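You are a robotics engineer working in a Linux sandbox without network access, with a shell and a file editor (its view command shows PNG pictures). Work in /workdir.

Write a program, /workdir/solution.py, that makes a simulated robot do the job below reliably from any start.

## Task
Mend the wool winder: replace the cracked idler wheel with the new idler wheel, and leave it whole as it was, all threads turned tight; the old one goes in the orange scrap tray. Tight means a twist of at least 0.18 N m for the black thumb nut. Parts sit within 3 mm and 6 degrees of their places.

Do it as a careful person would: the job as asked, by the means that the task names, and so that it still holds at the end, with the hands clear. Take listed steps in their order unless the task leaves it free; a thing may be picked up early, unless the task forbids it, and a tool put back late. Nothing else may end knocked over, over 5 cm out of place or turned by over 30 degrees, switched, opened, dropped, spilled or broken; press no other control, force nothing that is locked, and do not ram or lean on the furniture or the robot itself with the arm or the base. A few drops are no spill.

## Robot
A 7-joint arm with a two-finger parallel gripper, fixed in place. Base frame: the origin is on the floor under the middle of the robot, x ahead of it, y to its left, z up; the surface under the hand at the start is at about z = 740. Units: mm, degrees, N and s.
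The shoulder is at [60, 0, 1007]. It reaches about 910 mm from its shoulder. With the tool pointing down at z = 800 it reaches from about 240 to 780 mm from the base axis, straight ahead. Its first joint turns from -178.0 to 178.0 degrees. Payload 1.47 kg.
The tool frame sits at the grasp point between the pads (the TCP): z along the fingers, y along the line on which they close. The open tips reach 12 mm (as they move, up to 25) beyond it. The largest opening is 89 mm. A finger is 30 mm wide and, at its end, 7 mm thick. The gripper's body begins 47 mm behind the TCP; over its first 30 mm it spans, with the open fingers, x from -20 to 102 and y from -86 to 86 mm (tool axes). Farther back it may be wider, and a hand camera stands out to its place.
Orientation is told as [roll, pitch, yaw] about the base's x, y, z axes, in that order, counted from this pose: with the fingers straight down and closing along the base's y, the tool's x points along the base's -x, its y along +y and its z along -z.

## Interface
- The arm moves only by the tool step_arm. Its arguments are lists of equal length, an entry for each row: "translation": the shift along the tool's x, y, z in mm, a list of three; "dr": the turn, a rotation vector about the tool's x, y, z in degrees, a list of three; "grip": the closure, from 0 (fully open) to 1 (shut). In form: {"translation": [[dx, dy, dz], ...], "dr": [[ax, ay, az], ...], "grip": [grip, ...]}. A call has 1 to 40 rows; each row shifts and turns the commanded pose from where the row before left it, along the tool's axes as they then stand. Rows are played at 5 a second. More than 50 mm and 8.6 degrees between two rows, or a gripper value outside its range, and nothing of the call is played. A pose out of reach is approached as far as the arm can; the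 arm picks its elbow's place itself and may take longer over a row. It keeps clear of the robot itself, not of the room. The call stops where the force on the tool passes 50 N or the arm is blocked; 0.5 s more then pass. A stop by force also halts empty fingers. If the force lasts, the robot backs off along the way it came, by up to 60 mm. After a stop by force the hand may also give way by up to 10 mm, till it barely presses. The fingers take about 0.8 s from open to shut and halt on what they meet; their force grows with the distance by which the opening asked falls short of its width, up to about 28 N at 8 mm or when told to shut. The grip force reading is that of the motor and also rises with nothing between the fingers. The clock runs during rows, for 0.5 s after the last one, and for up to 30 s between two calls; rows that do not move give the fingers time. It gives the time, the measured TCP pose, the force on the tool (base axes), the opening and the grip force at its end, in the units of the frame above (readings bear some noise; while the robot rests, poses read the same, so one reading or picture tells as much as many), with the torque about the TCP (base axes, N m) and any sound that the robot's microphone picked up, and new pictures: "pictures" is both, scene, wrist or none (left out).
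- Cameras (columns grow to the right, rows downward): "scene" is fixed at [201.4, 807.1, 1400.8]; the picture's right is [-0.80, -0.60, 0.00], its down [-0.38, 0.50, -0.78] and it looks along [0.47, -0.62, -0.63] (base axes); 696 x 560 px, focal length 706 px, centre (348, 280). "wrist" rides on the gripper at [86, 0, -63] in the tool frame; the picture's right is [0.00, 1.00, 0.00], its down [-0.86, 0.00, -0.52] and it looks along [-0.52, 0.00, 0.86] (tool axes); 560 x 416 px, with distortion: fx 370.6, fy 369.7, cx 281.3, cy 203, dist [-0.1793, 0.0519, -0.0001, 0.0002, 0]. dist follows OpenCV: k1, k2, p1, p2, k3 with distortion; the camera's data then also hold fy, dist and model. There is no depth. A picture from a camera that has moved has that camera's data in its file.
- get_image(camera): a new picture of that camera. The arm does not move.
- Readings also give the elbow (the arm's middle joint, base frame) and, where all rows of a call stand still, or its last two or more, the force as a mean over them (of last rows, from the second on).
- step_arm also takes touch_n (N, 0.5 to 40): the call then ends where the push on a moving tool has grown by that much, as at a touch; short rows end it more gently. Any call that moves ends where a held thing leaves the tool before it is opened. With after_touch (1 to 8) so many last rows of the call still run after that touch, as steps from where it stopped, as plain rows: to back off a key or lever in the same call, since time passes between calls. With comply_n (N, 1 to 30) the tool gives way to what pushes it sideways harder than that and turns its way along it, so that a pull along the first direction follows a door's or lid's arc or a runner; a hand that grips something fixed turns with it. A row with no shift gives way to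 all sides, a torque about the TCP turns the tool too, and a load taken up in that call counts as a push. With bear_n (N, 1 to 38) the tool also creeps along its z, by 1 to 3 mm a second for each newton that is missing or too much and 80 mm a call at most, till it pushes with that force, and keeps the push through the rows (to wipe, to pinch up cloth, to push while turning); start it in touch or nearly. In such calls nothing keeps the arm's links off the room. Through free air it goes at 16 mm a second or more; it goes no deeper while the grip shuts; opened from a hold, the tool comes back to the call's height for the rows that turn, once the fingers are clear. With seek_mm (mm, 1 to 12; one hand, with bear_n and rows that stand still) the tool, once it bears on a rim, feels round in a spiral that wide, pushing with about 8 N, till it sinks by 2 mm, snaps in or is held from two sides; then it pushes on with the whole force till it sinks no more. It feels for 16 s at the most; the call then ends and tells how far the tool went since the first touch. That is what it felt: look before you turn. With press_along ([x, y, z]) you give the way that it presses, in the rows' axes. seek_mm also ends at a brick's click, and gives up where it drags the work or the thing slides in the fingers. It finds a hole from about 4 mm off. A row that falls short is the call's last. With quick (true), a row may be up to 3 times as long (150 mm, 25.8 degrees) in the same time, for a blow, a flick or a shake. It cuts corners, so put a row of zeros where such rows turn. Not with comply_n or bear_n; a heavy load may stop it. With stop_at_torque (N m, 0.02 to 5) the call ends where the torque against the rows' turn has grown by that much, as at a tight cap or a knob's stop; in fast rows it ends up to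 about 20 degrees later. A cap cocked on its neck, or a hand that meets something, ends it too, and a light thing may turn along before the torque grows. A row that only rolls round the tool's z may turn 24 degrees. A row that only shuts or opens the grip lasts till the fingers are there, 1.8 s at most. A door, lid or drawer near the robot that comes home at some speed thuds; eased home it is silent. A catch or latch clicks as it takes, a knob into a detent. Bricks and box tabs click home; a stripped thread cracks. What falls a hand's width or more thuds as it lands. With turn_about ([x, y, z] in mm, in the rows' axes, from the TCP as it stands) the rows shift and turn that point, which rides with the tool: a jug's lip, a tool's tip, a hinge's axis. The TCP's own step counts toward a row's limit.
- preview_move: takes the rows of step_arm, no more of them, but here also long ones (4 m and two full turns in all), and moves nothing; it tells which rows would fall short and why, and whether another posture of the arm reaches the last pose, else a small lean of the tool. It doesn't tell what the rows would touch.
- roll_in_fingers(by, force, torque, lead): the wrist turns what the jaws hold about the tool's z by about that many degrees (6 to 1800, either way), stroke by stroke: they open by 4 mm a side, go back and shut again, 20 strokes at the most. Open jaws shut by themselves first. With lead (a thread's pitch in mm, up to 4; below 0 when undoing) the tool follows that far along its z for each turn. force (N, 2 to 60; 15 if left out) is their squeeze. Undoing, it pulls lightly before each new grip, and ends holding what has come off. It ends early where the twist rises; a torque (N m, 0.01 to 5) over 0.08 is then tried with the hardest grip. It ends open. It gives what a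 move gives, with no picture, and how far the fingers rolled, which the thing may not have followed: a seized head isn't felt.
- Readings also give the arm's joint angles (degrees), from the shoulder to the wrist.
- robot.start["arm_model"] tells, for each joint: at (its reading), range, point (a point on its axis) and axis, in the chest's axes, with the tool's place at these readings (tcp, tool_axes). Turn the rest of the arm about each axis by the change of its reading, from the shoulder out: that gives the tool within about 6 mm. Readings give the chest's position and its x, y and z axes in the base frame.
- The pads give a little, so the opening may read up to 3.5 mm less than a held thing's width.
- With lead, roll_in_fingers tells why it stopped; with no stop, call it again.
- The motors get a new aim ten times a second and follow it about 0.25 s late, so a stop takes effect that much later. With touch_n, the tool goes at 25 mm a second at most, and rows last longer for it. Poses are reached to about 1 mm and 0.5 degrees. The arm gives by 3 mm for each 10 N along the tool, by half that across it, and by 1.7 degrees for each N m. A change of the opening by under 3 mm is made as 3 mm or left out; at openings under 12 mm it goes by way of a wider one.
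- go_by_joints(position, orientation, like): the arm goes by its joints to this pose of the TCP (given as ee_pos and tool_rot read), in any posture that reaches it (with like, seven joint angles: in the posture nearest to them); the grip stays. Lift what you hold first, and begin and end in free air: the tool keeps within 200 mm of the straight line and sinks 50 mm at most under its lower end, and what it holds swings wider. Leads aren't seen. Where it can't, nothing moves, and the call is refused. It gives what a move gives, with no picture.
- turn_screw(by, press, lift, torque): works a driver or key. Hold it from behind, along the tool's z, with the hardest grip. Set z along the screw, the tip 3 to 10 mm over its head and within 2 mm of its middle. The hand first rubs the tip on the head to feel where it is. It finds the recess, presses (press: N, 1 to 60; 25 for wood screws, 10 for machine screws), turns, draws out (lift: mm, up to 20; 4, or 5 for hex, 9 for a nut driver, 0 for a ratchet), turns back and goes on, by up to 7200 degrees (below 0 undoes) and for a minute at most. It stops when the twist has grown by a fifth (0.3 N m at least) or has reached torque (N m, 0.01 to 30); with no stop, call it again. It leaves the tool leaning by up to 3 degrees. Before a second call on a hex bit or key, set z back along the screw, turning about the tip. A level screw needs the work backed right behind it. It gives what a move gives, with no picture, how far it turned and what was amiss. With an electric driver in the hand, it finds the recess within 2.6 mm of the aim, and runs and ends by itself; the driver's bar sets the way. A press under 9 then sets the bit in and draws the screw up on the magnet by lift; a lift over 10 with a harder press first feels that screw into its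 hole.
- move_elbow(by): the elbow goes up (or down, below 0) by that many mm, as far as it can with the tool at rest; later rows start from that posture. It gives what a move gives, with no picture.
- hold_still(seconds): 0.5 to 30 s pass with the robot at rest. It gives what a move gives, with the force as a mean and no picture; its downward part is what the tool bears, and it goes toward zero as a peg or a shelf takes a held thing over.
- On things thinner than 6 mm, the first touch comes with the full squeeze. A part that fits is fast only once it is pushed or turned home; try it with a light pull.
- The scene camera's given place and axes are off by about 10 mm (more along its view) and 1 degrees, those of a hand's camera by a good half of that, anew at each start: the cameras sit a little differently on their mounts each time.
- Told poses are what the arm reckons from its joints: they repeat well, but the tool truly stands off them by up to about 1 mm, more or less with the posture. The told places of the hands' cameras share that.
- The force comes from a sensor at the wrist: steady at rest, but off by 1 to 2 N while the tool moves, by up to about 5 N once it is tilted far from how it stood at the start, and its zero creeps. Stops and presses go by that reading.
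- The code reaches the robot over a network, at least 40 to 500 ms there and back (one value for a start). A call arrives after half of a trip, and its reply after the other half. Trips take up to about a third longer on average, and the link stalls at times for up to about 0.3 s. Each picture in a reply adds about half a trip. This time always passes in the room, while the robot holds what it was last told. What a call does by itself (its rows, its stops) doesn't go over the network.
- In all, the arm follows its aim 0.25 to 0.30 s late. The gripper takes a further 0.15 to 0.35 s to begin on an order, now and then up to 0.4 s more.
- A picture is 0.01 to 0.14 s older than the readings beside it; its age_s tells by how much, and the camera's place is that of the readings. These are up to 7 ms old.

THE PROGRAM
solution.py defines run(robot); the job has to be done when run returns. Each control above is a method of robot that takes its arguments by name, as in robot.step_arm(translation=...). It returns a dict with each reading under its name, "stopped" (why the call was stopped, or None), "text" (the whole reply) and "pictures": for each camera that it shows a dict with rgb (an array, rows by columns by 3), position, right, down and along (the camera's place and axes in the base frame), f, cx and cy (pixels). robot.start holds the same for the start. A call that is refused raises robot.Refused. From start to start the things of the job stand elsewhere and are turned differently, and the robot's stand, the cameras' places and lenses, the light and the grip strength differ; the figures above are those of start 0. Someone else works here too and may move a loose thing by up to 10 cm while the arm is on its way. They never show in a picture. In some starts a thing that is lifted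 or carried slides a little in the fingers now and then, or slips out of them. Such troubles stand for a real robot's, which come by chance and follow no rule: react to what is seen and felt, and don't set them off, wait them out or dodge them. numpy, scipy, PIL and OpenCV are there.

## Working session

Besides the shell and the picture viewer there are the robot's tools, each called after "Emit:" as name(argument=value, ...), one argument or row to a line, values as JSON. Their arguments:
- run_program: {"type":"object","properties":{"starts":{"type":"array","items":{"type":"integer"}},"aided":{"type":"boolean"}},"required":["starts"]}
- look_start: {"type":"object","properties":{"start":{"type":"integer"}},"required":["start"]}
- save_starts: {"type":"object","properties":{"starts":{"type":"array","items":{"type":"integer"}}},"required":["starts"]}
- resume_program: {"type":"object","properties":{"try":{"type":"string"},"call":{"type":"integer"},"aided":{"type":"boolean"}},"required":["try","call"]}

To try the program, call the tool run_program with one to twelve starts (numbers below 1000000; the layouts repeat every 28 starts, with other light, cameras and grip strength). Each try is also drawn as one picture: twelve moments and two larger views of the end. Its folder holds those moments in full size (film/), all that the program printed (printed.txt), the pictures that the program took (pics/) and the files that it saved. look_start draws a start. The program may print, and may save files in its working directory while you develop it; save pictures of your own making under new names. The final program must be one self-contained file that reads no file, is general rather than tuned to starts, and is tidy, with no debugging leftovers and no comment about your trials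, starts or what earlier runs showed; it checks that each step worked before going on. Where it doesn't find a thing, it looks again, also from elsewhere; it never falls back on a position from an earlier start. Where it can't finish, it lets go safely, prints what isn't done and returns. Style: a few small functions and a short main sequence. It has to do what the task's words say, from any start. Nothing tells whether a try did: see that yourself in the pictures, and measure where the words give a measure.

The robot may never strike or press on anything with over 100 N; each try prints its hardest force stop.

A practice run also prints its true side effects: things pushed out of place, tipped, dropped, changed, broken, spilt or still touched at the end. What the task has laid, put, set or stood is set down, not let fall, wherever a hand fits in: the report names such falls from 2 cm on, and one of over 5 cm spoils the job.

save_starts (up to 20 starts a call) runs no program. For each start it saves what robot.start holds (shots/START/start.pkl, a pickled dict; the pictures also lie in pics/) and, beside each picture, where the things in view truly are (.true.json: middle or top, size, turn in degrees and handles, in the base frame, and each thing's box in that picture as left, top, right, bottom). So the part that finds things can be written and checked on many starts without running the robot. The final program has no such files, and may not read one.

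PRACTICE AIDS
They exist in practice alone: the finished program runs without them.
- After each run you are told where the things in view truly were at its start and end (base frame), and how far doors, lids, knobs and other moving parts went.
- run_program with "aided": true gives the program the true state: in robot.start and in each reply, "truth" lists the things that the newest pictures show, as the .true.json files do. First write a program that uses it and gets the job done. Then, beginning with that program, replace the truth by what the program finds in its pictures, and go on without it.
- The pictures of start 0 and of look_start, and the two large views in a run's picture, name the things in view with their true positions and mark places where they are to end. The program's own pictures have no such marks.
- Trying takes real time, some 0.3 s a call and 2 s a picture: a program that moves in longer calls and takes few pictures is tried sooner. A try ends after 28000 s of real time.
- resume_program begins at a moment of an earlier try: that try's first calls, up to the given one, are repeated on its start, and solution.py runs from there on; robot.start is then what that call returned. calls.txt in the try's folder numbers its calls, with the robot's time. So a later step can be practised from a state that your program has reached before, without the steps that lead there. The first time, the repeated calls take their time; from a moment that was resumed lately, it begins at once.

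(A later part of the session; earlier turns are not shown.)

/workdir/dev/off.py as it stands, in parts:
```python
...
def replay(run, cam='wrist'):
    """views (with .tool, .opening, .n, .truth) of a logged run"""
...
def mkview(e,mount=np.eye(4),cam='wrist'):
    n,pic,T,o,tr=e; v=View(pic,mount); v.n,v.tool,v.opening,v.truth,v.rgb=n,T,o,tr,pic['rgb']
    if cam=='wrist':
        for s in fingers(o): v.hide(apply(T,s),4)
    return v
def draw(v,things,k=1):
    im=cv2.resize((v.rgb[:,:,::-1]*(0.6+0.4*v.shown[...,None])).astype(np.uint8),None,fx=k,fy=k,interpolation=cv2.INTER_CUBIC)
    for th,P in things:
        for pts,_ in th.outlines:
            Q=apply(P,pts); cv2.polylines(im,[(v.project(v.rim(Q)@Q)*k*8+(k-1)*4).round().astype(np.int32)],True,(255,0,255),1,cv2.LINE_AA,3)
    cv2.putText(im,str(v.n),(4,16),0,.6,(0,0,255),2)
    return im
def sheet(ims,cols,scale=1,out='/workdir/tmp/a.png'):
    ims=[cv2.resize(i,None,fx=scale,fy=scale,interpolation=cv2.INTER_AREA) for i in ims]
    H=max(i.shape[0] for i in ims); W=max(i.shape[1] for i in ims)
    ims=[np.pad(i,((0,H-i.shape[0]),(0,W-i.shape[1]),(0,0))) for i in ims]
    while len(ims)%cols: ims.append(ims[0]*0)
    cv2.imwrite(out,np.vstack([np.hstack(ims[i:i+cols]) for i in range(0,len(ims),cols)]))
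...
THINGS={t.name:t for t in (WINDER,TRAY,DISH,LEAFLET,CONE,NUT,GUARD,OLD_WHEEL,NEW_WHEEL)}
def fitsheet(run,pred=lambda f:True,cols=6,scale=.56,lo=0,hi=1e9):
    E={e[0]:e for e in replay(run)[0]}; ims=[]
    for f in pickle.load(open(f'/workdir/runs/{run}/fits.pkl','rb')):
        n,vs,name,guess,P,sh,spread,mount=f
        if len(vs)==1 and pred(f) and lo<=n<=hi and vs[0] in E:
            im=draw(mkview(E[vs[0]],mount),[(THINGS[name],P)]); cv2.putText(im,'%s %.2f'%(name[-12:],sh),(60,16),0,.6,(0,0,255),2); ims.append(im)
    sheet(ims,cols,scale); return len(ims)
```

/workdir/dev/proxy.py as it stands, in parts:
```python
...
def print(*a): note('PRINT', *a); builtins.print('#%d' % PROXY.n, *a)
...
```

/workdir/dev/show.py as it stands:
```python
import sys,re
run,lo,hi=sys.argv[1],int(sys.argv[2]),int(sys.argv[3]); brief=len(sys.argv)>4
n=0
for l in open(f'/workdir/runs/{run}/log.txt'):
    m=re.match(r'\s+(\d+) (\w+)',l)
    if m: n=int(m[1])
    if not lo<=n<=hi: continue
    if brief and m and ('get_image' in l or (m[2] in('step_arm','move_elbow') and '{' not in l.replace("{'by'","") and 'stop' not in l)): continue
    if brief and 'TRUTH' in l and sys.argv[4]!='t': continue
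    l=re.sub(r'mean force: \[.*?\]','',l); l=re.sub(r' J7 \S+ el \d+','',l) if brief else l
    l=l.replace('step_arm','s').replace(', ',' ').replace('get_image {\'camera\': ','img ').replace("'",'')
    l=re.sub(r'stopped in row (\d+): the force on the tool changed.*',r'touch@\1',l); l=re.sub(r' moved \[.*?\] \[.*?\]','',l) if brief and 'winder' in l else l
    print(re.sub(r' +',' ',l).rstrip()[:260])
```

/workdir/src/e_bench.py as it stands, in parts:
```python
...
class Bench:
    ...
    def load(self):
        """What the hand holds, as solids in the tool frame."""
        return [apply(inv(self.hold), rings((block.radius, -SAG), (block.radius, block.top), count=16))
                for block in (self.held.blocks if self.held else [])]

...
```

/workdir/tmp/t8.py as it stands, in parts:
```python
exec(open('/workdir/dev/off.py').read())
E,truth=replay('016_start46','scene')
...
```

Emit:
run_program(
  starts=[46,47,69,70,71,72,73,74,75,76,78,79],
  aided=true,
)

```text
start 46: the program ran to its end; ended at 894 s after 260 calls; force stops 0; side effects: none; picture: runs/017_start46/film.png
truly, at the start (base frame, mm): wool winder base middle [440.0, -492.0, 791.0], turned 59.0 degrees; crank wheel middle [401.0, -556.0, 784.0], turned 59.0 degrees; cone spindle middle [465.0, -451.0, 795.0], turned 59.0 degrees; new idler wheel middle [256.0, -659.0, 751.0], turned 40.0 degrees; wheel guard middle [440.0, -492.0, 782.0], turned 59.0 degrees; blue winding cone middle [465.0, -451.0, 850.0], turned 59.0 degrees; black thumb nut middle [440.0, -492.0, 793.0], turned 59.0 degrees; cracked idler wheel middle [440.0, -492.0, 770.0], turned 59.0 degrees; orange scrap tray inside top [659.0, -263.0, 744.0], turned 69.0 degrees; winder leaflet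 middle [284.0, -307.0, 873.0], turned 45.0 degrees; orange scrap tray middle [659.0, -263.0, 755.0], turned 69.0 degrees
truly, at the end (base frame, mm): wool winder base middle [440.0, -492.0, 791.0], turned 59.0 degrees; crank wheel middle [401.0, -556.0, 784.0], turned 59.0 degrees; cone spindle middle [465.0, -451.0, 795.0], turned 58.0 degrees; new idler wheel middle [440.0, -492.0, 770.0], turned 100.0 degrees; wheel guard middle [440.0, -492.0, 782.0], turned -30.0 degrees; blue winding cone middle [464.0, -451.0, 850.0], turned 59.0 degrees; black thumb nut middle [440.0, -492.0, 793.0], turned -87.0 degrees; cracked idler wheel middle [657.0, -262.0, 751.0], turned 159.0 degrees; orange scrap tray inside top [659.0, -263.0, 744.0], turned 69.0 degrees; winder leaflet middle [284.0, -307.0, 873.0], turned 45.0 degrees; orange scrap tray middle [659.0, -263.0, 755.0], turned 69.0 degrees; white spares dish middle [256.0, -659.0, 744.0], turned 40.0 degrees
#261 real 1347.782917022705 cpu 19.301705234

start 47: the program ran to its end; ended at 922 s after 282 calls; force stops 0; side effects: none; picture: runs/017_start47/film.png
truly, at the start (base frame, mm): wool winder base middle [573.0, 328.0, 791.0], turned 120.0 degrees; crank wheel middle [610.0, 264.0, 784.0], turned 120.0 degrees; cone spindle middle [549.0, 370.0, 795.0], turned 120.0 degrees; new idler wheel middle [856.0, 240.0, 751.0], turned 117.0 degrees; wheel guard middle [573.0, 328.0, 782.0], turned 120.0 degrees; blue winding cone middle [549.0, 370.0, 850.0], turned 120.0 degrees; black thumb nut middle [573.0, 328.0, 793.0], turned 120.0 degrees; cracked idler wheel middle [573.0, 328.0, 770.0], turned 120.0 degrees; orange scrap tray inside top [415.0, 514.0, 744.0], turned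 134.0 degrees; winder leaflet middle [427.0, 173.0, 873.0], turned 136.0 degrees
truly, at the end (base frame, mm): wool winder base middle [572.0, 328.0, 791.0], turned 120.0 degrees; crank wheel middle [610.0, 264.0, 784.0], turned 120.0 degrees; cone spindle middle [548.0, 370.0, 795.0], turned 117.0 degrees; new idler wheel middle [572.0, 328.0, 770.0], turned 58.0 degrees; wheel guard middle [573.0, 329.0, 782.0], turned 121.0 degrees; blue winding cone middle [548.0, 371.0, 850.0], turned 119.0 degrees; black thumb nut middle [572.0, 328.0, 793.0], turned 110.0 degrees; cracked idler wheel middle [415.0, 514.0, 751.0], turned -136.0 degrees; orange scrap tray inside top [415.0, 514.0, 744.0], turned 134.0 degrees; winder leaflet middle [427.0, 173.0, 873.0], turned 136.0 degrees; orange scrap tray middle [415.0, 514.0, 755.0], turned 134.0 degrees
#283 real 1473.8470380306244 cpu 43.944746974

start 69: the program ran to its end; ended at 877 s after 273 calls; force stops 0; side effects: none; picture: runs/017_start69/film.png
truly, at the start (base frame, mm): wool winder base middle [658.0, 287.0, 791.0], turned -91.0 degrees; crank wheel middle [659.0, 361.0, 784.0], turned -91.0 degrees; cone spindle middle [656.0, 238.0, 795.0], turned -91.0 degrees; new idler wheel middle [614.0, 574.0, 751.0], turned -72.0 degrees; wheel guard middle [658.0, 287.0, 782.0], turned -91.0 degrees; blue winding cone middle [656.0, 238.0, 850.0], turned -91.0 degrees; black thumb nut middle [658.0, 287.0, 793.0], turned -91.0 degrees; cracked idler wheel middle [658.0, 287.0, 770.0], turned -91.0 degrees; orange scrap tray inside top [610.0, 9.0, 744.0], turned -112.0 degrees; orange scrap tray middle [610.0, 9.0, 755.0], turned -112.0 degrees
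truly, at the end (base frame, mm): wool winder base middle [657.0, 286.0, 791.0], turned -91.0 degrees; crank wheel middle [659.0, 361.0, 784.0], turned -91.0 degrees; cone spindle middle [657.0, 238.0, 795.0], turned -92.0 degrees; new idler wheel middle [657.0, 286.0, 770.0], turned -40.0 degrees; wheel guard middle [658.0, 286.0, 782.0], turned -92.0 degrees; blue winding cone middle [656.0, 238.0, 850.0], turned -76.0 degrees; black thumb nut middle [657.0, 286.0, 793.0], turned -100.0 degrees; cracked idler wheel middle [610.0, 9.0, 751.0], turned 158.0 degrees; orange scrap tray inside top [610.0, 9.0, 744.0], turned -112.0 degrees; winder leaflet middle [855.0, 287.0, 873.0], turned -86.0 degrees; orange scrap tray middle [610.0, 9.0, 755.0], turned -112.0 degrees
#274 real 1400.579537153244 cpu 19.988105833

start 70: the program ran to its end; ended at 878 s after 279 calls; force stops 0; side effects: none; picture: runs/017_start70/film.png
truly, at the start (base frame, mm): wool winder base middle [608.0, 290.0, 791.0], turned 142.0 degrees; crank wheel middle [667.0, 245.0, 784.0], turned 142.0 degrees; cone spindle middle [570.0, 320.0, 795.0], turned 142.0 degrees; new idler wheel middle [817.0, 158.0, 751.0], turned 105.0 degrees; wheel guard middle [608.0, 290.0, 782.0], turned 142.0 degrees; blue winding cone middle [570.0, 320.0, 850.0], turned 142.0 degrees; black thumb nut middle [608.0, 290.0, 793.0], turned 142.0 degrees; cracked idler wheel middle [608.0, 290.0, 770.0], turned 142.0 degrees; orange scrap tray inside top [417.0, 562.0, 744.0], turned 133.0 degrees; winder leaflet middle [471.0, 152.0, 873.0], turned 136.0 degrees
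truly, at the end (base frame, mm): wool winder base middle [608.0, 290.0, 791.0], turned 142.0 degrees; crank wheel middle [667.0, 244.0, 784.0], turned 142.0 degrees; cone spindle middle [570.0, 320.0, 795.0], turned 144.0 degrees; new idler wheel middle [608.0, 291.0, 770.0], turned 82.0 degrees; wheel guard middle [609.0, 290.0, 782.0], turned 142.0 degrees; blue winding cone middle [571.0, 319.0, 850.0], turned 128.0 degrees; black thumb nut middle [608.0, 290.0, 793.0], turned 132.0 degrees; cracked idler wheel middle [416.0, 562.0, 751.0], turned -137.0 degrees; orange scrap tray inside top [418.0, 562.0, 744.0], turned 133.0 degrees; winder leaflet middle [471.0, 152.0, 873.0], turned 136.0 degrees; orange scrap tray middle [418.0, 562.0, 755.0], turned 133.0 degrees; white spares dish middle [817.0, 158.0, 744.0], turned 105.0 degrees
#280 real 1408.5443727970123 cpu 35.140084567

start 71: the program ran to its end; ended at 965 s after 313 calls; force stops 0; side effects: none; picture: runs/017_start71/film.png
truly, at the start (base frame, mm): wool winder base middle [507.0, 395.0, 791.0], turned 155.0 degrees; crank wheel middle [575.0, 364.0, 784.0], turned 155.0 degrees; cone spindle middle [463.0, 416.0, 795.0], turned 155.0 degrees; new idler wheel middle [777.0, 208.0, 751.0], turned 115.0 degrees; wheel guard middle [507.0, 395.0, 782.0], turned 155.0 degrees; blue winding cone middle [463.0, 416.0, 850.0], turned 155.0 degrees; black thumb nut middle [507.0, 395.0, 793.0], turned 155.0 degrees; cracked idler wheel middle [507.0, 395.0, 770.0], turned 155.0 degrees; orange scrap tray inside top [348.0, 572.0, 744.0], turned 120.0 degrees; winder leaflet middle [378.0, 217.0, 873.0], turned 136.0 degrees; white spares dish middle [777.0, 208.0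, 744.0], turned 115.0 degrees
truly, at the end (base frame, mm): wool winder base middle [506.0, 394.0, 791.0], turned 155.0 degrees; crank wheel middle [574.0, 363.0, 784.0], turned 156.0 degrees; cone spindle middle [462.0, 413.0, 795.0], turned 153.0 degrees; new idler wheel middle [506.0, 393.0, 770.0], turned 93.0 degrees; wheel guard middle [505.0, 393.0, 782.0], turned 99.0 degrees; blue winding cone middle [462.0, 412.0, 850.0], turned 156.0 degrees; black thumb nut middle [506.0, 394.0, 793.0], turned 136.0 degrees; cracked idler wheel middle [347.0, 571.0, 751.0], turned -149.0 degrees; orange scrap tray inside top [348.0, 572.0, 744.0], turned 120.0 degrees; winder leaflet middle [378.0, 217.0, 873.0], turned 136.0 degrees; orange scrap tray middle [348.0, 572.0, 755.0], turned 120.0 degrees
#176 wheel guard: it was not between the fingers
#314 real 1473.4813168048859 cpu 24.71273813

start 72: the program ran to its end; ended at 933 s after 306 calls; force stops 0; side effects: none; picture: runs/017_start72/film.png
truly, at the start (base frame, mm): wool winder base middle [690.0, 280.0, 791.0], turned -99.0 degrees; crank wheel middle [702.0, 354.0, 784.0], turned -99.0 degrees; cone spindle middle [682.0, 233.0, 795.0], turned -99.0 degrees; new idler wheel middle [570.0, 605.0, 751.0], turned -98.0 degrees; wheel guard middle [690.0, 280.0, 782.0], turned -99.0 degrees; blue winding cone middle [682.0, 233.0, 850.0], turned -99.0 degrees; black thumb nut middle [690.0, 280.0, 793.0], turned -99.0 degrees; cracked idler wheel middle [690.0, 280.0, 770.0], turned -99.0 degrees; orange scrap tray inside top [618.0, 6.0, 744.0], turned -83.0 degrees
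truly, at the end (base frame, mm): wool winder base middle [690.0, 280.0, 791.0], turned -99.0 degrees; crank wheel middle [702.0, 354.0, 784.0], turned -99.0 degrees; cone spindle middle [682.0, 232.0, 795.0], turned -99.0 degrees; new idler wheel middle [690.0, 280.0, 770.0], turned -76.0 degrees; wheel guard middle [690.0, 280.0, 782.0], turned -17.0 degrees; blue winding cone middle [683.0, 232.0, 850.0], turned -99.0 degrees; black thumb nut middle [690.0, 280.0, 793.0], turned -104.0 degrees; cracked idler wheel middle [618.0, 6.0, 751.0], turned -172.0 degrees; orange scrap tray inside top [618.0, 6.0, 744.0], turned -83.0 degrees; winder leaflet middle [880.0, 310.0, 873.0], turned -90.0 degrees; orange scrap tray middle [618.0, 6.0, 755.0], turned -83.0 degrees
#185 wheel guard: it was not between the fingers
#307 real 1450.289317369461 cpu 23.47223849

start 73: the program ran to its end; ended at 766 s after 270 calls; force stops 0; side effects: none; picture: runs/017_start73/film.png
truly, at the start (base frame, mm): wool winder base middle [670.0, 280.0, 791.0], turned -73.0 degrees; crank wheel middle [648.0, 352.0, 784.0], turned -73.0 degrees; cone spindle middle [685.0, 234.0, 795.0], turned -73.0 degrees; new idler wheel middle [649.0, 546.0, 751.0], turned -79.0 degrees; wheel guard middle [670.0, 280.0, 782.0], turned -73.0 degrees; blue winding cone middle [685.0, 234.0, 850.0], turned -73.0 degrees; black thumb nut middle [670.0, 280.0, 793.0], turned -73.0 degrees; cracked idler wheel middle [670.0, 280.0, 770.0], turned -73.0 degrees; orange scrap tray inside top [625.0, -29.0, 744.0], turned -82.0 degrees; orange scrap tray middle [625.0, -29.0, 755.0], turned -82.0 degrees
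truly, at the end (base frame, mm): wool winder base middle [670.0, 280.0, 791.0], turned -73.0 degrees; crank wheel middle [648.0, 352.0, 784.0], turned -73.0 degrees; cone spindle middle [685.0, 234.0, 795.0], turned -73.0 degrees; new idler wheel middle [649.0, 546.0, 751.0], turned -79.0 degrees; wheel guard middle [519.0, 396.0, 744.0], turned -60.0 degrees; blue winding cone middle [550.0, 216.0, 784.0], turned -75.0 degrees; black thumb nut middle [534.0, 306.0, 746.0], turned -60.0 degrees; cracked idler wheel middle [579.0, 111.0, 747.0], turned -89.0 degrees; orange scrap tray inside top [625.0, -29.0, 744.0], turned -82.0 degrees; orange scrap tray middle [625.0, -29.0, 755.0], turned -82.0 degrees; winder leaflet middle [880.0, 260.0, 873.0], turned -90.0 degrees
truly, parts that move: brown order carton back bottom flap turns from 90 (shut) to 0 (open) degrees: 0 at the start, 0 to 0 on the way, 0 at the end
#103 cracked idler wheel: that place is out of reach
#122 cracked idler wheel: that place is out of reach
#150 cracked idler wheel: that place is out of reach
#178 cracked idler wheel: that place is out of reach
#206 cracked idler wheel: that place is out of reach
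#230 cracked idler wheel: it was not between the fingers
#263 cracked idler wheel: that place is out of reach
#271 Not done: scrap the cracked idler wheel
#271 Not done: put on the new idler wheel
#271 Not done: put on the wheel guard
#271 Not done: put on the black thumb nut
#271 Not done: put on the blue winding cone
#271 real 1081.4591710567474 cpu 25.826975873

start 74: the program ran to its end; ended at 897 s after 265 calls; force stops 0; side effects: none; picture: runs/017_start74/film.png
truly, at the start (base frame, mm): wool winder base middle [440.0, -492.0, 791.0], turned 59.0 degrees; crank wheel middle [401.0, -555.0, 784.0], turned 59.0 degrees; cone spindle middle [465.0, -451.0, 795.0], turned 59.0 degrees; new idler wheel middle [257.0, -659.0, 751.0], turned 40.0 degrees; wheel guard middle [440.0, -492.0, 782.0], turned 59.0 degrees; blue winding cone middle [465.0, -451.0, 850.0], turned 59.0 degrees; black thumb nut middle [440.0, -492.0, 793.0], turned 59.0 degrees; cracked idler wheel middle [440.0, -492.0, 770.0], turned 59.0 degrees; orange scrap tray inside top [659.0, -263.0, 744.0], turned 69.0 degrees; winder leaflet middle [284.0, -307.0, 873.0], turned 45.0 degrees; white spares dish middle [257.0, -659.0, 744.0], turned 40.0 degrees
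truly, at the end (base frame, mm): wool winder base middle [440.0, -492.0, 791.0], turned 59.0 degrees; crank wheel middle [401.0, -555.0, 784.0], turned 59.0 degrees; cone spindle middle [466.0, -450.0, 795.0], turned 59.0 degrees; new idler wheel middle [440.0, -491.0, 770.0], turned 9.0 degrees; wheel guard middle [440.0, -492.0, 782.0], turned -176.0 degrees; blue winding cone middle [466.0, -450.0, 850.0], turned 59.0 degrees; black thumb nut middle [440.0, -492.0, 793.0], turned 51.0 degrees; cracked idler wheel middle [659.0, -262.0, 751.0], turned 159.0 degrees; orange scrap tray inside top [659.0, -263.0, 744.0], turned 69.0 degrees; winder leaflet middle [284.0, -307.0, 873.0], turned 45.0 degrees; orange scrap tray middle [659.0, -263.0, 755.0], turned 69.0 degrees; white spares dish middle [256.0, -659.0, 744.0], turned 40.0 degrees
#266 real 1543.7060868740082 cpu 19.469418934

start 75: the program ran to its end; ended at 905 s after 288 calls; force stops 0; side effects: none; picture: runs/017_start75/film.png
truly, at the start (base frame, mm): wool winder base middle [573.0, 328.0, 791.0], turned 120.0 degrees; crank wheel middle [610.0, 264.0, 784.0], turned 120.0 degrees; cone spindle middle [549.0, 370.0, 795.0], turned 120.0 degrees; new idler wheel middle [856.0, 240.0, 751.0], turned 117.0 degrees; wheel guard middle [573.0, 328.0, 782.0], turned 120.0 degrees; blue winding cone middle [549.0, 370.0, 850.0], turned 120.0 degrees; black thumb nut middle [573.0, 328.0, 793.0], turned 120.0 degrees; cracked idler wheel middle [573.0, 328.0, 770.0], turned 120.0 degrees; orange scrap tray inside top [415.0, 514.0, 744.0], turned 134.0 degrees; winder leaflet middle [427.0, 173.0, 873.0], turned 136.0 degrees
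truly, at the end (base frame, mm): wool winder base middle [573.0, 328.0, 791.0], turned 120.0 degrees; crank wheel middle [610.0, 264.0, 784.0], turned 120.0 degrees; cone spindle middle [549.0, 370.0, 795.0], turned 120.0 degrees; new idler wheel middle [574.0, 328.0, 770.0], turned 56.0 degrees; wheel guard middle [294.0, 548.0, 744.0], turned 149.0 degrees; blue winding cone middle [722.0, 175.0, 784.0], turned 105.0 degrees; black thumb nut middle [542.0, 505.0, 746.0], turned 135.0 degrees; cracked idler wheel middle [416.0, 513.0, 751.0], turned -137.0 degrees; orange scrap tray inside top [415.0, 514.0, 744.0], turned 134.0 degrees; winder leaflet middle [427.0, 173.0, 873.0], turned 136.0 degrees; orange scrap tray middle [415.0, 514.0, 755.0], turned 134.0 degrees
#184 wheel guard: it was not between the fingers
#204 wheel guard: row 1 steps farther than a row can; nothing moved
#219 wheel guard: row 1 steps farther than a row can; nothing moved
#234 wheel guard: row 1 steps farther than a row can; nothing moved
#249 wheel guard: row 1 steps farther than a row can; nothing moved
#264 wheel guard: row 1 steps farther than a row can; nothing moved
#279 wheel guard: row 1 steps farther than a row can; nothing moved
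#283 Not done: put on the wheel guard
#283 Not done: put on the black thumb nut
#283 Not done: put on the blue winding cone
#283 real 1214.6325161457062 cpu 60.411018267

start 76: the program ran to its end; ended at 865 s after 261 calls; force stops 0; side effects: none; picture: runs/017_start76/film.png
truly, at the start (base frame, mm): wool winder base middle [589.0, 145.0, 791.0], turned 84.0 degrees; crank wheel middle [580.0, 71.0, 784.0], turned 84.0 degrees; cone spindle middle [594.0, 194.0, 795.0], turned 84.0 degrees; new idler wheel middle [678.0, -126.0, 751.0], turned 88.0 degrees; wheel guard middle [589.0, 145.0, 782.0], turned 84.0 degrees; blue winding cone middle [594.0, 194.0, 850.0], turned 84.0 degrees; black thumb nut middle [589.0, 145.0, 793.0], turned 84.0 degrees; cracked idler wheel middle [589.0, 145.0, 770.0], turned 84.0 degrees; orange scrap tray inside top [617.0, 394.0, 744.0], turned 94.0 degrees; winder leaflet middle [406.0, 117.0, 873.0], turned 90.0 degrees
truly, at the end (base frame, mm): wool winder base middle [588.0, 145.0, 791.0], turned 83.0 degrees; crank wheel middle [580.0, 71.0, 784.0], turned 83.0 degrees; cone spindle middle [594.0, 194.0, 795.0], turned 83.0 degrees; new idler wheel middle [588.0, 146.0, 770.0], turned 81.0 degrees; wheel guard middle [588.0, 145.0, 782.0], turned 93.0 degrees; blue winding cone middle [593.0, 194.0, 850.0], turned 82.0 degrees; black thumb nut middle [588.0, 145.0, 793.0], turned 108.0 degrees; cracked idler wheel middle [617.0, 393.0, 751.0], turned -176.0 degrees; orange scrap tray inside top [617.0, 394.0, 744.0], turned 94.0 degrees; winder leaflet middle [406.0, 117.0, 873.0], turned 90.0 degrees; orange scrap tray middle [617.0, 394.0, 755.0], turned 94.0 degrees
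#262 real 1424.1701996326447 cpu 19.621343035

start 78: the program ran to its end; ended at 897 s after 257 calls; force stops 0; side effects: none; picture: runs/017_start78/film.png
truly, at the start (base frame, mm): wool winder base middle [600.0, 122.0, 791.0], turned 92.0 degrees; crank wheel middle [603.0, 47.0, 784.0], turned 92.0 degrees; cone spindle middle [598.0, 170.0, 795.0], turned 92.0 degrees; new idler wheel middle [639.0, -191.0, 751.0], turned 62.0 degrees; wheel guard middle [600.0, 122.0, 782.0], turned 92.0 degrees; blue winding cone middle [598.0, 170.0, 850.0], turned 92.0 degrees; black thumb nut middle [600.0, 122.0, 793.0], turned 92.0 degrees; cracked idler wheel middle [600.0, 122.0, 770.0], turned 92.0 degrees; orange scrap tray inside top [597.0, 399.0, 744.0], turned 104.0 degrees; winder leaflet middle [416.0, 70.0, 873.0], turned 90.0 degrees
truly, at the end (base frame, mm): wool winder base middle [600.0, 122.0, 791.0], turned 92.0 degrees; crank wheel middle [603.0, 47.0, 784.0], turned 92.0 degrees; cone spindle middle [599.0, 170.0, 795.0], turned 93.0 degrees; new idler wheel middle [600.0, 122.0, 770.0], turned 49.0 degrees; wheel guard middle [601.0, 121.0, 782.0], turned 92.0 degrees; blue winding cone middle [599.0, 170.0, 850.0], turned 92.0 degrees; black thumb nut middle [600.0, 122.0, 793.0], turned 115.0 degrees; cracked idler wheel middle [597.0, 400.0, 751.0], turned -166.0 degrees; orange scrap tray inside top [597.0, 399.0, 744.0], turned 104.0 degrees; winder leaflet middle [416.0, 70.0, 873.0], turned 90.0 degrees; orange scrap tray middle [597.0, 399.0, 755.0], turned 104.0 degrees
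#258 real 1354.4691581726074 cpu 19.163399828

start 79: the program ran to its end; ended at 876 s after 272 calls; force stops 0; side effects: none; picture: runs/017_start79/film.png
truly, at the start (base frame, mm): wool winder base middle [625.0, 21.0, 791.0], turned 104.0 degrees; crank wheel middle [643.0, -51.0, 784.0], turned 104.0 degrees; cone spindle middle [614.0, 68.0, 795.0], turned 104.0 degrees; new idler wheel middle [749.0, -212.0, 751.0], turned 124.0 degrees; wheel guard middle [625.0, 21.0, 782.0], turned 104.0 degrees; blue winding cone middle [614.0, 68.0, 850.0], turned 104.0 degrees; black thumb nut middle [625.0, 21.0, 793.0], turned 104.0 degrees; cracked idler wheel middle [625.0, 21.0, 770.0], turned 104.0 degrees; orange scrap tray inside top [653.0, 282.0, 744.0], turned 83.0 degrees; winder leaflet middle [420.0, -10.0, 873.0], turned 90.0 degrees
truly, at the end (base frame, mm): wool winder base middle [625.0, 21.0, 791.0], turned 104.0 degrees; crank wheel middle [643.0, -51.0, 784.0], turned 104.0 degrees; cone spindle middle [614.0, 68.0, 795.0], turned 104.0 degrees; new idler wheel middle [625.0, 21.0, 770.0], turned 59.0 degrees; wheel guard middle [626.0, 21.0, 782.0], turned 103.0 degrees; blue winding cone middle [614.0, 68.0, 850.0], turned 103.0 degrees; black thumb nut middle [625.0, 21.0, 793.0], turned 26.0 degrees; cracked idler wheel middle [652.0, 283.0, 751.0], turned 173.0 degrees; orange scrap tray inside top [653.0, 282.0, 744.0], turned 83.0 degrees; winder leaflet middle [420.0, -10.0, 873.0], turned 90.0 degrees; orange scrap tray middle [653.0, 282.0, 755.0], turned 83.0 degrees; white spares dish middle [749.0, -212.0, 744.0], turned 124.0 degrees
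#273 real 1413.8803939819336 cpu 19.177105305
```

```bash
cd /workdir && python3 dev/trouble.py 017 | grep -v SLIDE | cut -c1-200; python3 dev/show.py 017_start73 84 122 t | cut -c1-220 | head -50
```

```text
017_start46
017_start47
017_start69
017_start70
017_start71
   #174 MOVED wheel guard [679. 292. 744.] by [50. 79.  0.] tilt 0 hand 36 away
017_start72
   #183 MOVED wheel guard [556. 163. 744.] by [-69.  20.   0.] tilt 0 hand 36 away
017_start73
   #228 MOVED cracked idler wheel [608. 110. 747.] by [-76. -22.   0.] tilt 0 hand 40 away
017_start74
017_start75
   #182 MOVED wheel guard [273. 491. 744.] by [21. 57.  0.] tilt 0 hand 34 away
017_start76
017_start78
017_start79
 TRUTH moved wheel guard [671.0 280.0 819.0] -> [519.0 396.0 843.0] tilt 0
 TRUTH moved wheel guard [519.0 396.0 843.0] -> [519.0 396.0 769.0] tilt 0
 86 s 4 {touch_n: 8} t 364.6 p [518.8 395.4 787.1] r [0.1 -0.1 -60.2] F [0.3 -0.3 -0.6] Tz -0.01 o 58.0
 TRUTH moved wheel guard [519.0 396.0 769.0] -> [519.0 396.0 744.0] tilt 0
 87 s 23 {touch_n: 2.5} t 369.1 p [519.0 396.0 761.9] r [0.1 -0.1 -60.2] F [0.4 -0.2 0.3] Tz -0.01 o 58.0 touch@19
STEP scrap cracked idler wheel
 94 s 3 {touch_n: 8} t 380.8 p [657.7 323.3 864.8] r [-0.1 -0.2 -72.5] F [-0.2 0.0 0.3] Tz -0.01 o 69.1
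 fit wool winder 1 0.72 [670.8 280.1 740. ] err [0.8 0.1 0.3] z 0.0 tilt 0.0/0
 SPOT wool winder True like 0.72 err [0.8 0.1 0.3] z 0.0 tilt 0.0/0
 97 s 4 {touch_n: 8} t 385.4 p [671.0 280.5 809.0] r [-0.1 -0.2 -72.5] F [0.2 -0.2 0.2] Tz -0.02 o 69.1
 fit cracked idler wheel 1 0.77 [670.7 279.5 763. ] moved [ 0.5 -0.3 0. ] [0. 0. 0.] err [ 0.7 -0.5 0. ] z 0.0 tilt 0.0/0
 99 s 7 {touch_n: 5} t 387.8 p [671.7 280.3 788.0] r [-0.1 -0.2 -72.5] F [0.3 -0.1 0.2] Tz -0.02 o 69.1
 TRUTH moved cracked idler wheel [671.0 280.0 770.0] -> [671.0 280.0 820.0] tilt 1
PRINT cracked idler wheel: that place is out of reach
 TRUTH moved cracked idler wheel [671.0 280.0 820.0] -> [671.0 279.0 876.0] tilt 1
 TRUTH moved cracked idler wheel [671.0 279.0 876.0] -> [608.0 109.0 874.0] tilt 1
 TRUTH moved cracked idler wheel [608.0 109.0 874.0] -> [609.0 110.0 772.0] tilt 1
 105 s 6 {touch_n: 8} t 404.2 p [609.4 110.2 790.1] r [0.1 -0.1 -90.0] F [0.1 -0.6 -0.5] Tz -0.02 o 50.8
 TRUTH moved cracked idler wheel [609.0 110.0 772.0] -> [609.0 110.0 747.0] tilt 1
 106 s 24 {touch_n: 2.5} t 409.0 p [609.4 110.7 765.1] r [0.1 -0.1 -90.0] F [0.0 -0.1 0.4] Tz -0.01 o 50.8 touch@20
 111 s 1 {touch_n: 8} t 416.0 p [610.2 109.8 829.3] r [-0.3 0.2 -90.0] F [0.3 -0.4 -0.7] Tz -0.01 o 66.1
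 fit cracked idler wheel 1 0.96 [609. 109.6 740. ] moved [-0.4 -1.1 0. ] [0. 0. 0.] err [ 0. -0.4 0. ] z 0.0 tilt 0.0/0
 fit cracked idler wheel 1 0.00 [670.8 280.1 763. ] moved [0. 0. 0.] [0. 0. 0.] err [ 61.8 170.1 0. ] z 23.0 tilt 0.0/0
 SPOT cracked idler wheel True like 0.87 err [ 0. -0.4 0. ] z 0.0 tilt 0.0/0
 116 s 3 {touch_n: 8} t 422.9 p [608.7 109.2 786.6] r [0.1 -0.1 -90.0] F [0.0 -0.3 -0.2] Tz -0.01 o 70.0
 fit cracked idler wheel 1 0.94 [609.3 109.6 740. ] moved [ 0.3 -0. 0. ] [0. 0. 0.] err [ 0.3 -0.4 0. ] z 0.0 tilt 0.0/0
 118 s 7 {touch_n: 5} t 425.4 p [609.5 109.4 765.0] r [0.1 -0.1 -90.0] F [0.3 -0.4 -0.2] Tz -0.01 o 70.0
 TRUTH moved cracked idler wheel [609.0 110.0 747.0] -> [609.0 110.0 762.0] tilt 0
PRINT cracked idler wheel: that place is out of reach
 TRUTH moved cracked idler wheel [609.0 110.0 762.0] -> [608.0 110.0 817.0] tilt 0
```

```bash
cd /workdir && python3 dev/show.py 017_start75 176 206 | cut -c1-200 | head -60
```

```text
 176 s 2 t 647.4 p [271.3 488.8 899.6] r [-0.1 0.0 150.1] F [-0.3 -0.5 0.3] Tz 0.0 o 24.0 J7 96.2 el 1275
 177 s 4 {touch_n: 8} t 651.5 p [271.3 489.5 826.2] r [-0.1 -0.1 150.1] F [-0.3 -0.4 0.3] Tz 0.0 o 24.0 J7 96.0 el 1259
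 178 img wrist}
 fit wheel guard 1 0.77 [270.9 489.9 740. ] moved [-0.6 -0.2 0. ] [0. 0. 0.] err [-2.1 -1.1 -0. ] z 0.0 tilt 0.0/0
 fit wheel guard 1 0.00 [571.8 328. 778. ] moved [-0. 0. 0.] [ 0. 0. -0.] err [ 298.8 -163. -0. ] z 38.0 tilt 0.0/0
 SPOT wheel guard True like 0.86 err [-2.1 -1.1 -0. ] z 0.0 tilt 0.0/0
 179 s 1 t 654.8 p [271.3 489.5 826.3] r [-0.1 -0.1 150.1] F [-0.2 -0.4 0.4] Tz 0.0 o 75.9 J7 96.0 el 1259
 180 s 2 t 656.3 p [271.3 489.5 826.3] r [-0.1 -0.1 150.1] F [-0.1 -0.5 0.4] Tz 0.0 o 75.9 J7 96.0 el 1259
 181 s 2 t 658.0 p [270.4 489.7 826.5] r [-0.1 -0.1 150.1] F [-0.2 -0.5 0.3] Tz 0.0 o 75.9 J7 96.2 el 1259
 TRUTH moved wheel guard [273.0 491.0 744.0] -> [294.0 548.0 744.0] tilt 0
 182 s 3 {touch_n: 8} t 661.1 p [270.7 489.9 778.4] r [0.0 -0.2 150.1] F [-0.2 -0.6 0.2] Tz 0.0 o 75.9 J7 94.9 el 1243
 183 img wrist}
 fit wheel guard 1 0.12 [273.2 489.4 740. ] moved [ 2.3 -0.6 0. ] [0. 0. 0.] err [-20.8 -58.6 -0. ] z 0.0 tilt 0.0/0
PRINT wheel guard: it was not between the fingers
 184 s 1 t 663.8 p [270.8 489.9 778.6] r [-0.1 -0.2 150.1] F [0.0 -0.6 0.2] Tz -0.01 o 88.8 J7 95.0 el 1243
 185 s 2 t 665.2 p [270.8 489.9 778.6] r [-0.1 -0.2 150.1] F [0.0 -0.7 0.4] Tz 0.0 o 88.8 J7 95.0 el 1243
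 186 s 12 t 668.7 p [270.1 490.4 834.1] r [-0.1 -0.1 150.1] F [-0.1 -0.7 0.0] Tz 0.0 o 88.8 J7 95.5 el 1261
 187 s 1 t 670.3 p [270.2 490.3 833.9] r [-0.1 -0.1 150.1] F [-0.3 -0.5 0.1] Tz 0.0 o 75.9 J7 95.5 el 1261
 188 s 2 t 671.7 p [270.2 490.3 833.9] r [-0.1 -0.1 150.1] F [-0.2 -0.7 0.1] Tz 0.0 o 75.9 J7 95.5 el 1261
 189 img scene}
 search wheel guard 1 0.71 [435.8 -20.7 740. ] err [ 141.8 -568.7 -0. ] z 0.0 tilt 0.0/0
 190 s 35 t 680.8 p [417.0 -40.8 1066.1] r [-0.2 0.4 38.5] F [-0.5 -0.6 0.2] Tz 0.0 o 75.9 J7 148.0 el 1289
 191 img wrist}
 192 s 18 t 686.3 p [460.2 -43.7 1063.3] r [-0.1 -0.1 128.8] F [-0.4 -0.5 0.1] Tz 0.0 o 75.9 J7 60.7 el 1289
 193 img wrist}
 194 s 18 t 691.8 p [462.3 -0.7 1063.9] r [-0.1 0.2 -135.2] F [-0.3 -0.9 0.3] Tz -0.01 o 75.9 J7 -18.8 el 1262
 195 img wrist}
 196 s 18 t 697.2 p [419.5 1.5 1063.7] r [0.4 -0.1 -44.7] F [-0.3 -0.6 0.0] Tz 0.0 o 75.9 J7 -91.6 el 1185
 197 img wrist}
 fit wool winder 4 0.60 [573.3 324.6 740. ] moved [-3.7 0.4 0. ] [ 0. 0. -0.3] err [ 0.3 -3.4 -0.4] z 0.0 tilt 0.0/0
 search wool winder 4 0.73 [571.8 334.7 740. ] err [-1.2 6.7 -1.7] z 0.0 tilt 0.0/0
 fit wool winder 4 0.33 [573.5 337.7 740. ] moved [ 1.9 -2.9 0. ] [ 0. 0. -1.3] err [ 0.5 9.7 -2.9] z 0.0 tilt 0.0/0
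 fit wool winder 4 0.60 [573.4 324.5 740. ] moved [-9.6 3.5 0. ] [0. 0. 1.3] err [ 0.4 -3.5 -0.4] z 0.0 tilt 0.0/0
 SPOT wool winder True like 0.64 err [ 0.3 -3.4 -0.4] z 0.0 tilt 0.0/0
 fit wheel guard 4 0.30 [573.4 330.2 778. ] moved [ 4.9 -2.8 0. ] [ 0. 0. -0.] err [ 279.4 -217.8 -0. ] z 38.0 tilt 0.0/0
 search wheel guard 4 0.70 [256.5 252. 740. ] err [ -37.5 -296. -0. ] z 0.0 tilt 0.0/0
 fit wheel guard 4 0.52 [254.9 247.7 740. ] moved [-1.6 -4.3 0. ] [0. 0. 0.] err [ -39.1 -300.3 -0. ] z 0.0 tilt 0.0/0
 fit wheel guard 4 0.48 [255.2 246.6 740. ] moved [-1.3 -5.4 0. ] [0. 0. 0.] err [ -38.8 -301.4 -0. ] z 0.0 tilt 0.0/0
 SPOT wheel guard True like 0.61 err [ -39.1 -300.3 -0. ] z 0.0 tilt 0.0/0
 198 s 15 t 705.7 p [318.0 110.3 1063.2] r [22.6 -1.8 -105.8] F [-0.7 -0.5 0.2] Tz 0.04 o 75.9 J7 -14.8 el 1212
 199 s 15 t 709.8 p [216.2 219.9 1064.2] r [11.1 44.1 -153.3] F [-0.2 -1.3 0.4] Tz 0.14 o 75.9 J7 56.8 el 1165
 200 s 2 t 711.3 p [203.0 234.3 1063.5] r [-0.4 48.0 -165.6] F [-0.2 -1.3 0.1] Tz 0.14 o 75.9 J7 67.1 el 1156
 201 s 12 {touch_n: 8} t 723.5 p [203.4 234.7 809.5] r [-0.4 47.9 -165.4] F [-0.4 -0.9 0.1] Tz 0.1 o 75.9 J7 145.5 el 1299
 202 img wrist}
 fit wheel guard 1 0.45 [255.2 248.5 740. ] moved [0.3 0.8 0. ] [0. 0. 0.] err [ -38.8 -299.5 -0. ] z 0.0 tilt 0.0/0
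 fit wheel guard 1 0.00 [573.3 324.6 778. ] moved [0. 0. 0.] [ 0. 0. -0.] err [ 279.3 -223.4 -0. ] z 38.0 tilt 0.0/0
 search wheel guard 1 0.67 [291.6 221. 740. ] err [ -2.4 -327. -0. ] z 0.0 tilt 0.0/0
 fit wheel guard 1 0.71 [291.9 222.4 740. ] moved [0.4 1.4 0. ] [0. 0. 0.] err [ -2.1 -325.6 -0. ] z 0.0 tilt 0.0/0
 fit wheel guard 1 0.67 [291.9 222.4 740. ] moved [0.3 1.4 0. ] [0. 0. 0.] err [ -2.1 -325.6 -0. ] z 0.0 tilt 0.0/0
 SPOT wheel guard True like 0.62 err [ -2.1 -325.6 -0. ] z 0.0 tilt 0.0/0
 203 s 15 t 729.0 p [193.7 179.6 956.0] r [-0.2 44.4 -150.4] F [0.0 -1.1 0.2] Tz 0.1 o 75.9 J7 92.4 el 923 out of reach approached as far as the arm can: row 11 (row 11: joint 2 4 at its end (1 is at 
PRINT wheel guard: row 1 steps farther than a row can; nothing moved
 204 s 1 t 731.3 p [194.1 179.4 956.3] r [0.0 44.5 -150.5] F [-0.4 -0.8 0.0] Tz 0.07 o 88.8 J7 92.6 el 925
 205 s 2 t 732.7 p [194.1 179.4 956.3] r [0.0 44.5 -150.5] F [-0.3 -1.0 0.1] Tz 0.08 o 88.8 J7 92.6 el 925
 206 s 2 t 734.2 p [194.1 179.4 956.3] r [0.0 44.5 -150.5] F [-0.4 -0.9 0.0] Tz 0.07 o 88.8 J7 92.6 el 925
```

```bash
cd /workdir && python3 dev/show.py 017_start73 0 24 b | cut -c1-200 | grep -i "tray\|dish"; cat > tmp/t9.py <<'E'
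exec(open('/workdir/dev/off.py').read())
ims=[]
for run,name,lo,hi in (('017_start75','wheel guard',197,203),('017_start73','orange scrap tray',0,40)):
    E={e[0]:e for e in replay(run)[0]}
    fits=[f for f in pickle.load(open(f'runs/{run}/fits.pkl','rb')) if f[2]==name and lo<=f[0]<=hi and f[5]>.5]
    for f in (fits[:1]+fits[-1:] if 'guard' in name else fits[-1:]):
        n,vs,name,guess,P,sh,spread,mount=f
        for k in vs[:4]:
            im=draw(mkview(E[k],mount),[(THINGS[name],P)]); cv2.putText(im,'%.2f'%sh,(60,16),0,.6,(0,0,255),2); ims.append(im)
sheet(ims,3,.7)
E
python3 tmp/t9.py
```

```text
 search orange scrap tray 4 0.39 [848.4 423.1 740. ] err [223.4 452.1 88.7] z 0.0 tilt 0.0/None
 fit orange scrap tray 4 0.58 [848.1 417.9 740. ] moved [-0.9 -5.1 0. ] [ 0. 0. -6.] err [223.1 446.9 82.7] z 0.0 tilt 0.0/None
 fit orange scrap tray 4 0.11 [853.7 419.3 740. ] moved [ 4.7 -4.4 0. ] [0. 0. 0.] err [228.7 448.3 88.7] z 0.0 tilt 0.0/None
 SPOT orange scrap tray True like 0.39 err [223.1 446.9 82.7] z 0.0 tilt 0.0/None
 search spares dish 4 0.95 [655.6 543.6 740. ] err [ 6.6 -2.4 87.3] z 0.0 tilt 0.0/0
 fit spares dish 4 0.80 [649.3 545.6 740. ] moved [-5.9 2.9 0. ] [0. 0. 2.7] err [ 0.3 -0.4 90.1] z 0.0 tilt 0.0/0
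 fit spares dish 4 0.80 [649.3 545.6 740. ] moved [-5.9 2.9 0. ] [0. 0. 2.8] err [ 0.3 -0.4 90.1] z 0.0 tilt 0.0/0
 SPOT spares dish True like 0.95 err [ 0.3 -0.4 90.1] z 0.0 tilt 0.0/0
```

View /workdir/tmp/a.png

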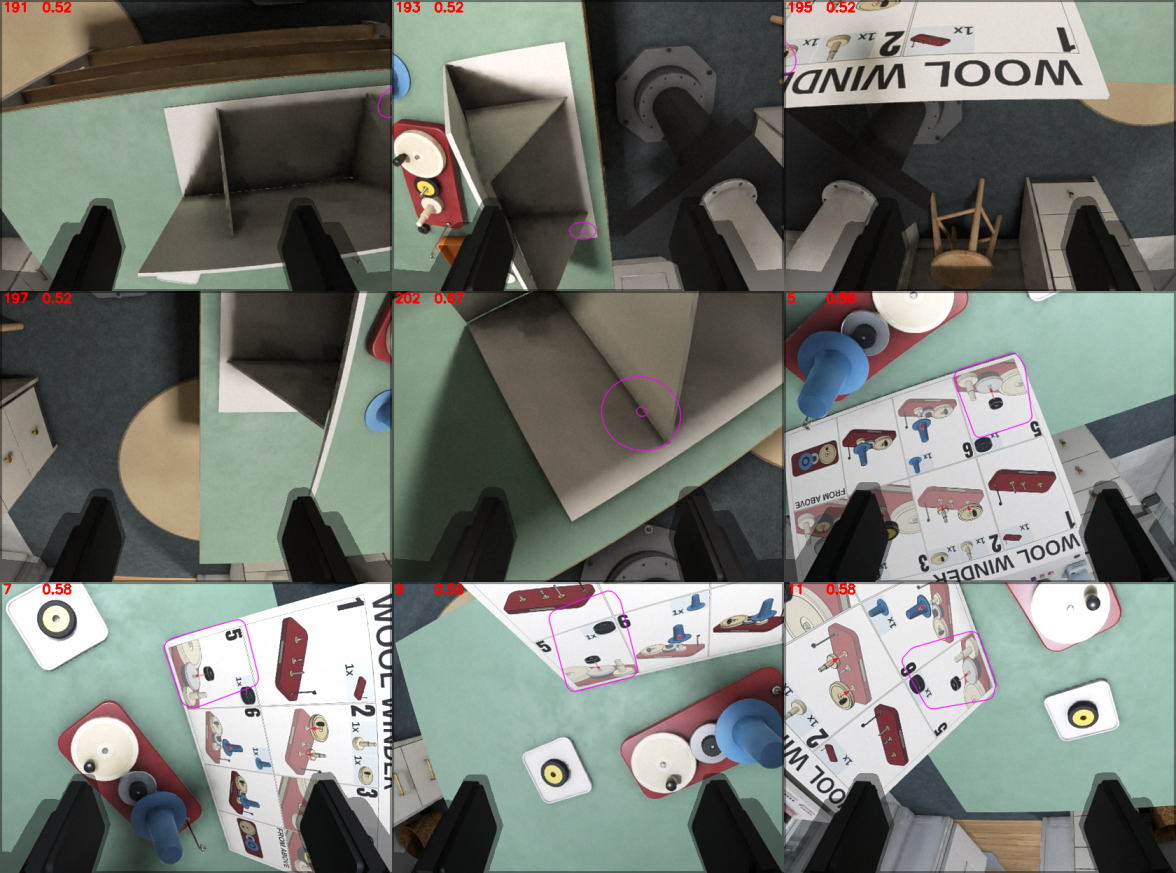

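```bash
cd /workdir && python3 - <<'E'
import re,glob,collections,numpy as np
D=collections.defaultdict(list); F=[]
for f in glob.glob('runs/01[467]_*/log.txt'):
    for l in open(f):
        m=re.match(r'\s+SPOT (.*) True like (\S+) err \[\s*(\S+)\s+(\S+)',l)
        if m:
            e=np.hypot(float(m[3]),float(m[4]))
            (D[m[1]] if e<15 else F).append(float(m[2]) if e<15 else (f[5:16],m[1],m[2]))
        m=re.match(r'\s+SPOT (.*) False',l)
        if m: F.append((f[5:16],m[1],'miss'))
for k,v in D.items(): print(k,len(v),np.sort(v)[:6],np.median(v))
print(collections.Counter((a,b,c if c=='miss' else 'false') for a,b,c in F))
E
```

```text
leaflet 36 [0.64 0.67 0.67 0.69 0.69 0.7 ] 0.74
orange scrap tray 105 [0.67 0.7  0.72 0.72 0.73 0.74] 0.83
spares dish 35 [0.85 0.89 0.89 0.9  0.9  0.9 ] 0.93
new idler wheel 98 [0.46 0.46 0.51 0.56 0.58 0.59] 0.87
wool winder 517 [0.46 0.47 0.48 0.48 0.48 0.48] 0.66
cracked idler wheel 42 [0.84 0.87 0.87 0.87 0.87 0.87] 0.87
wheel guard 50 [0.79 0.79 0.8  0.8  0.82 0.82] 0.86
black thumb nut 42 [0.54 0.76 0.76 0.76 0.77 0.81] 0.87
blue winding cone 31 [0.81 0.82 0.82 0.82 0.82 0.82] 0.82
Counter({('016_start47', 'wool winder', 'false'): 23, ('017_start75', 'wheel guard', 'false'): 2, ('017_start73', 'orange scrap tray', 'false'): 1, ('017_start76', 'new idler wheel', 'miss'): 1, ('017_start72', 'spares dish', 'false'): 1, ('017_start72', 'new idler wheel', 'miss'): 1})
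```

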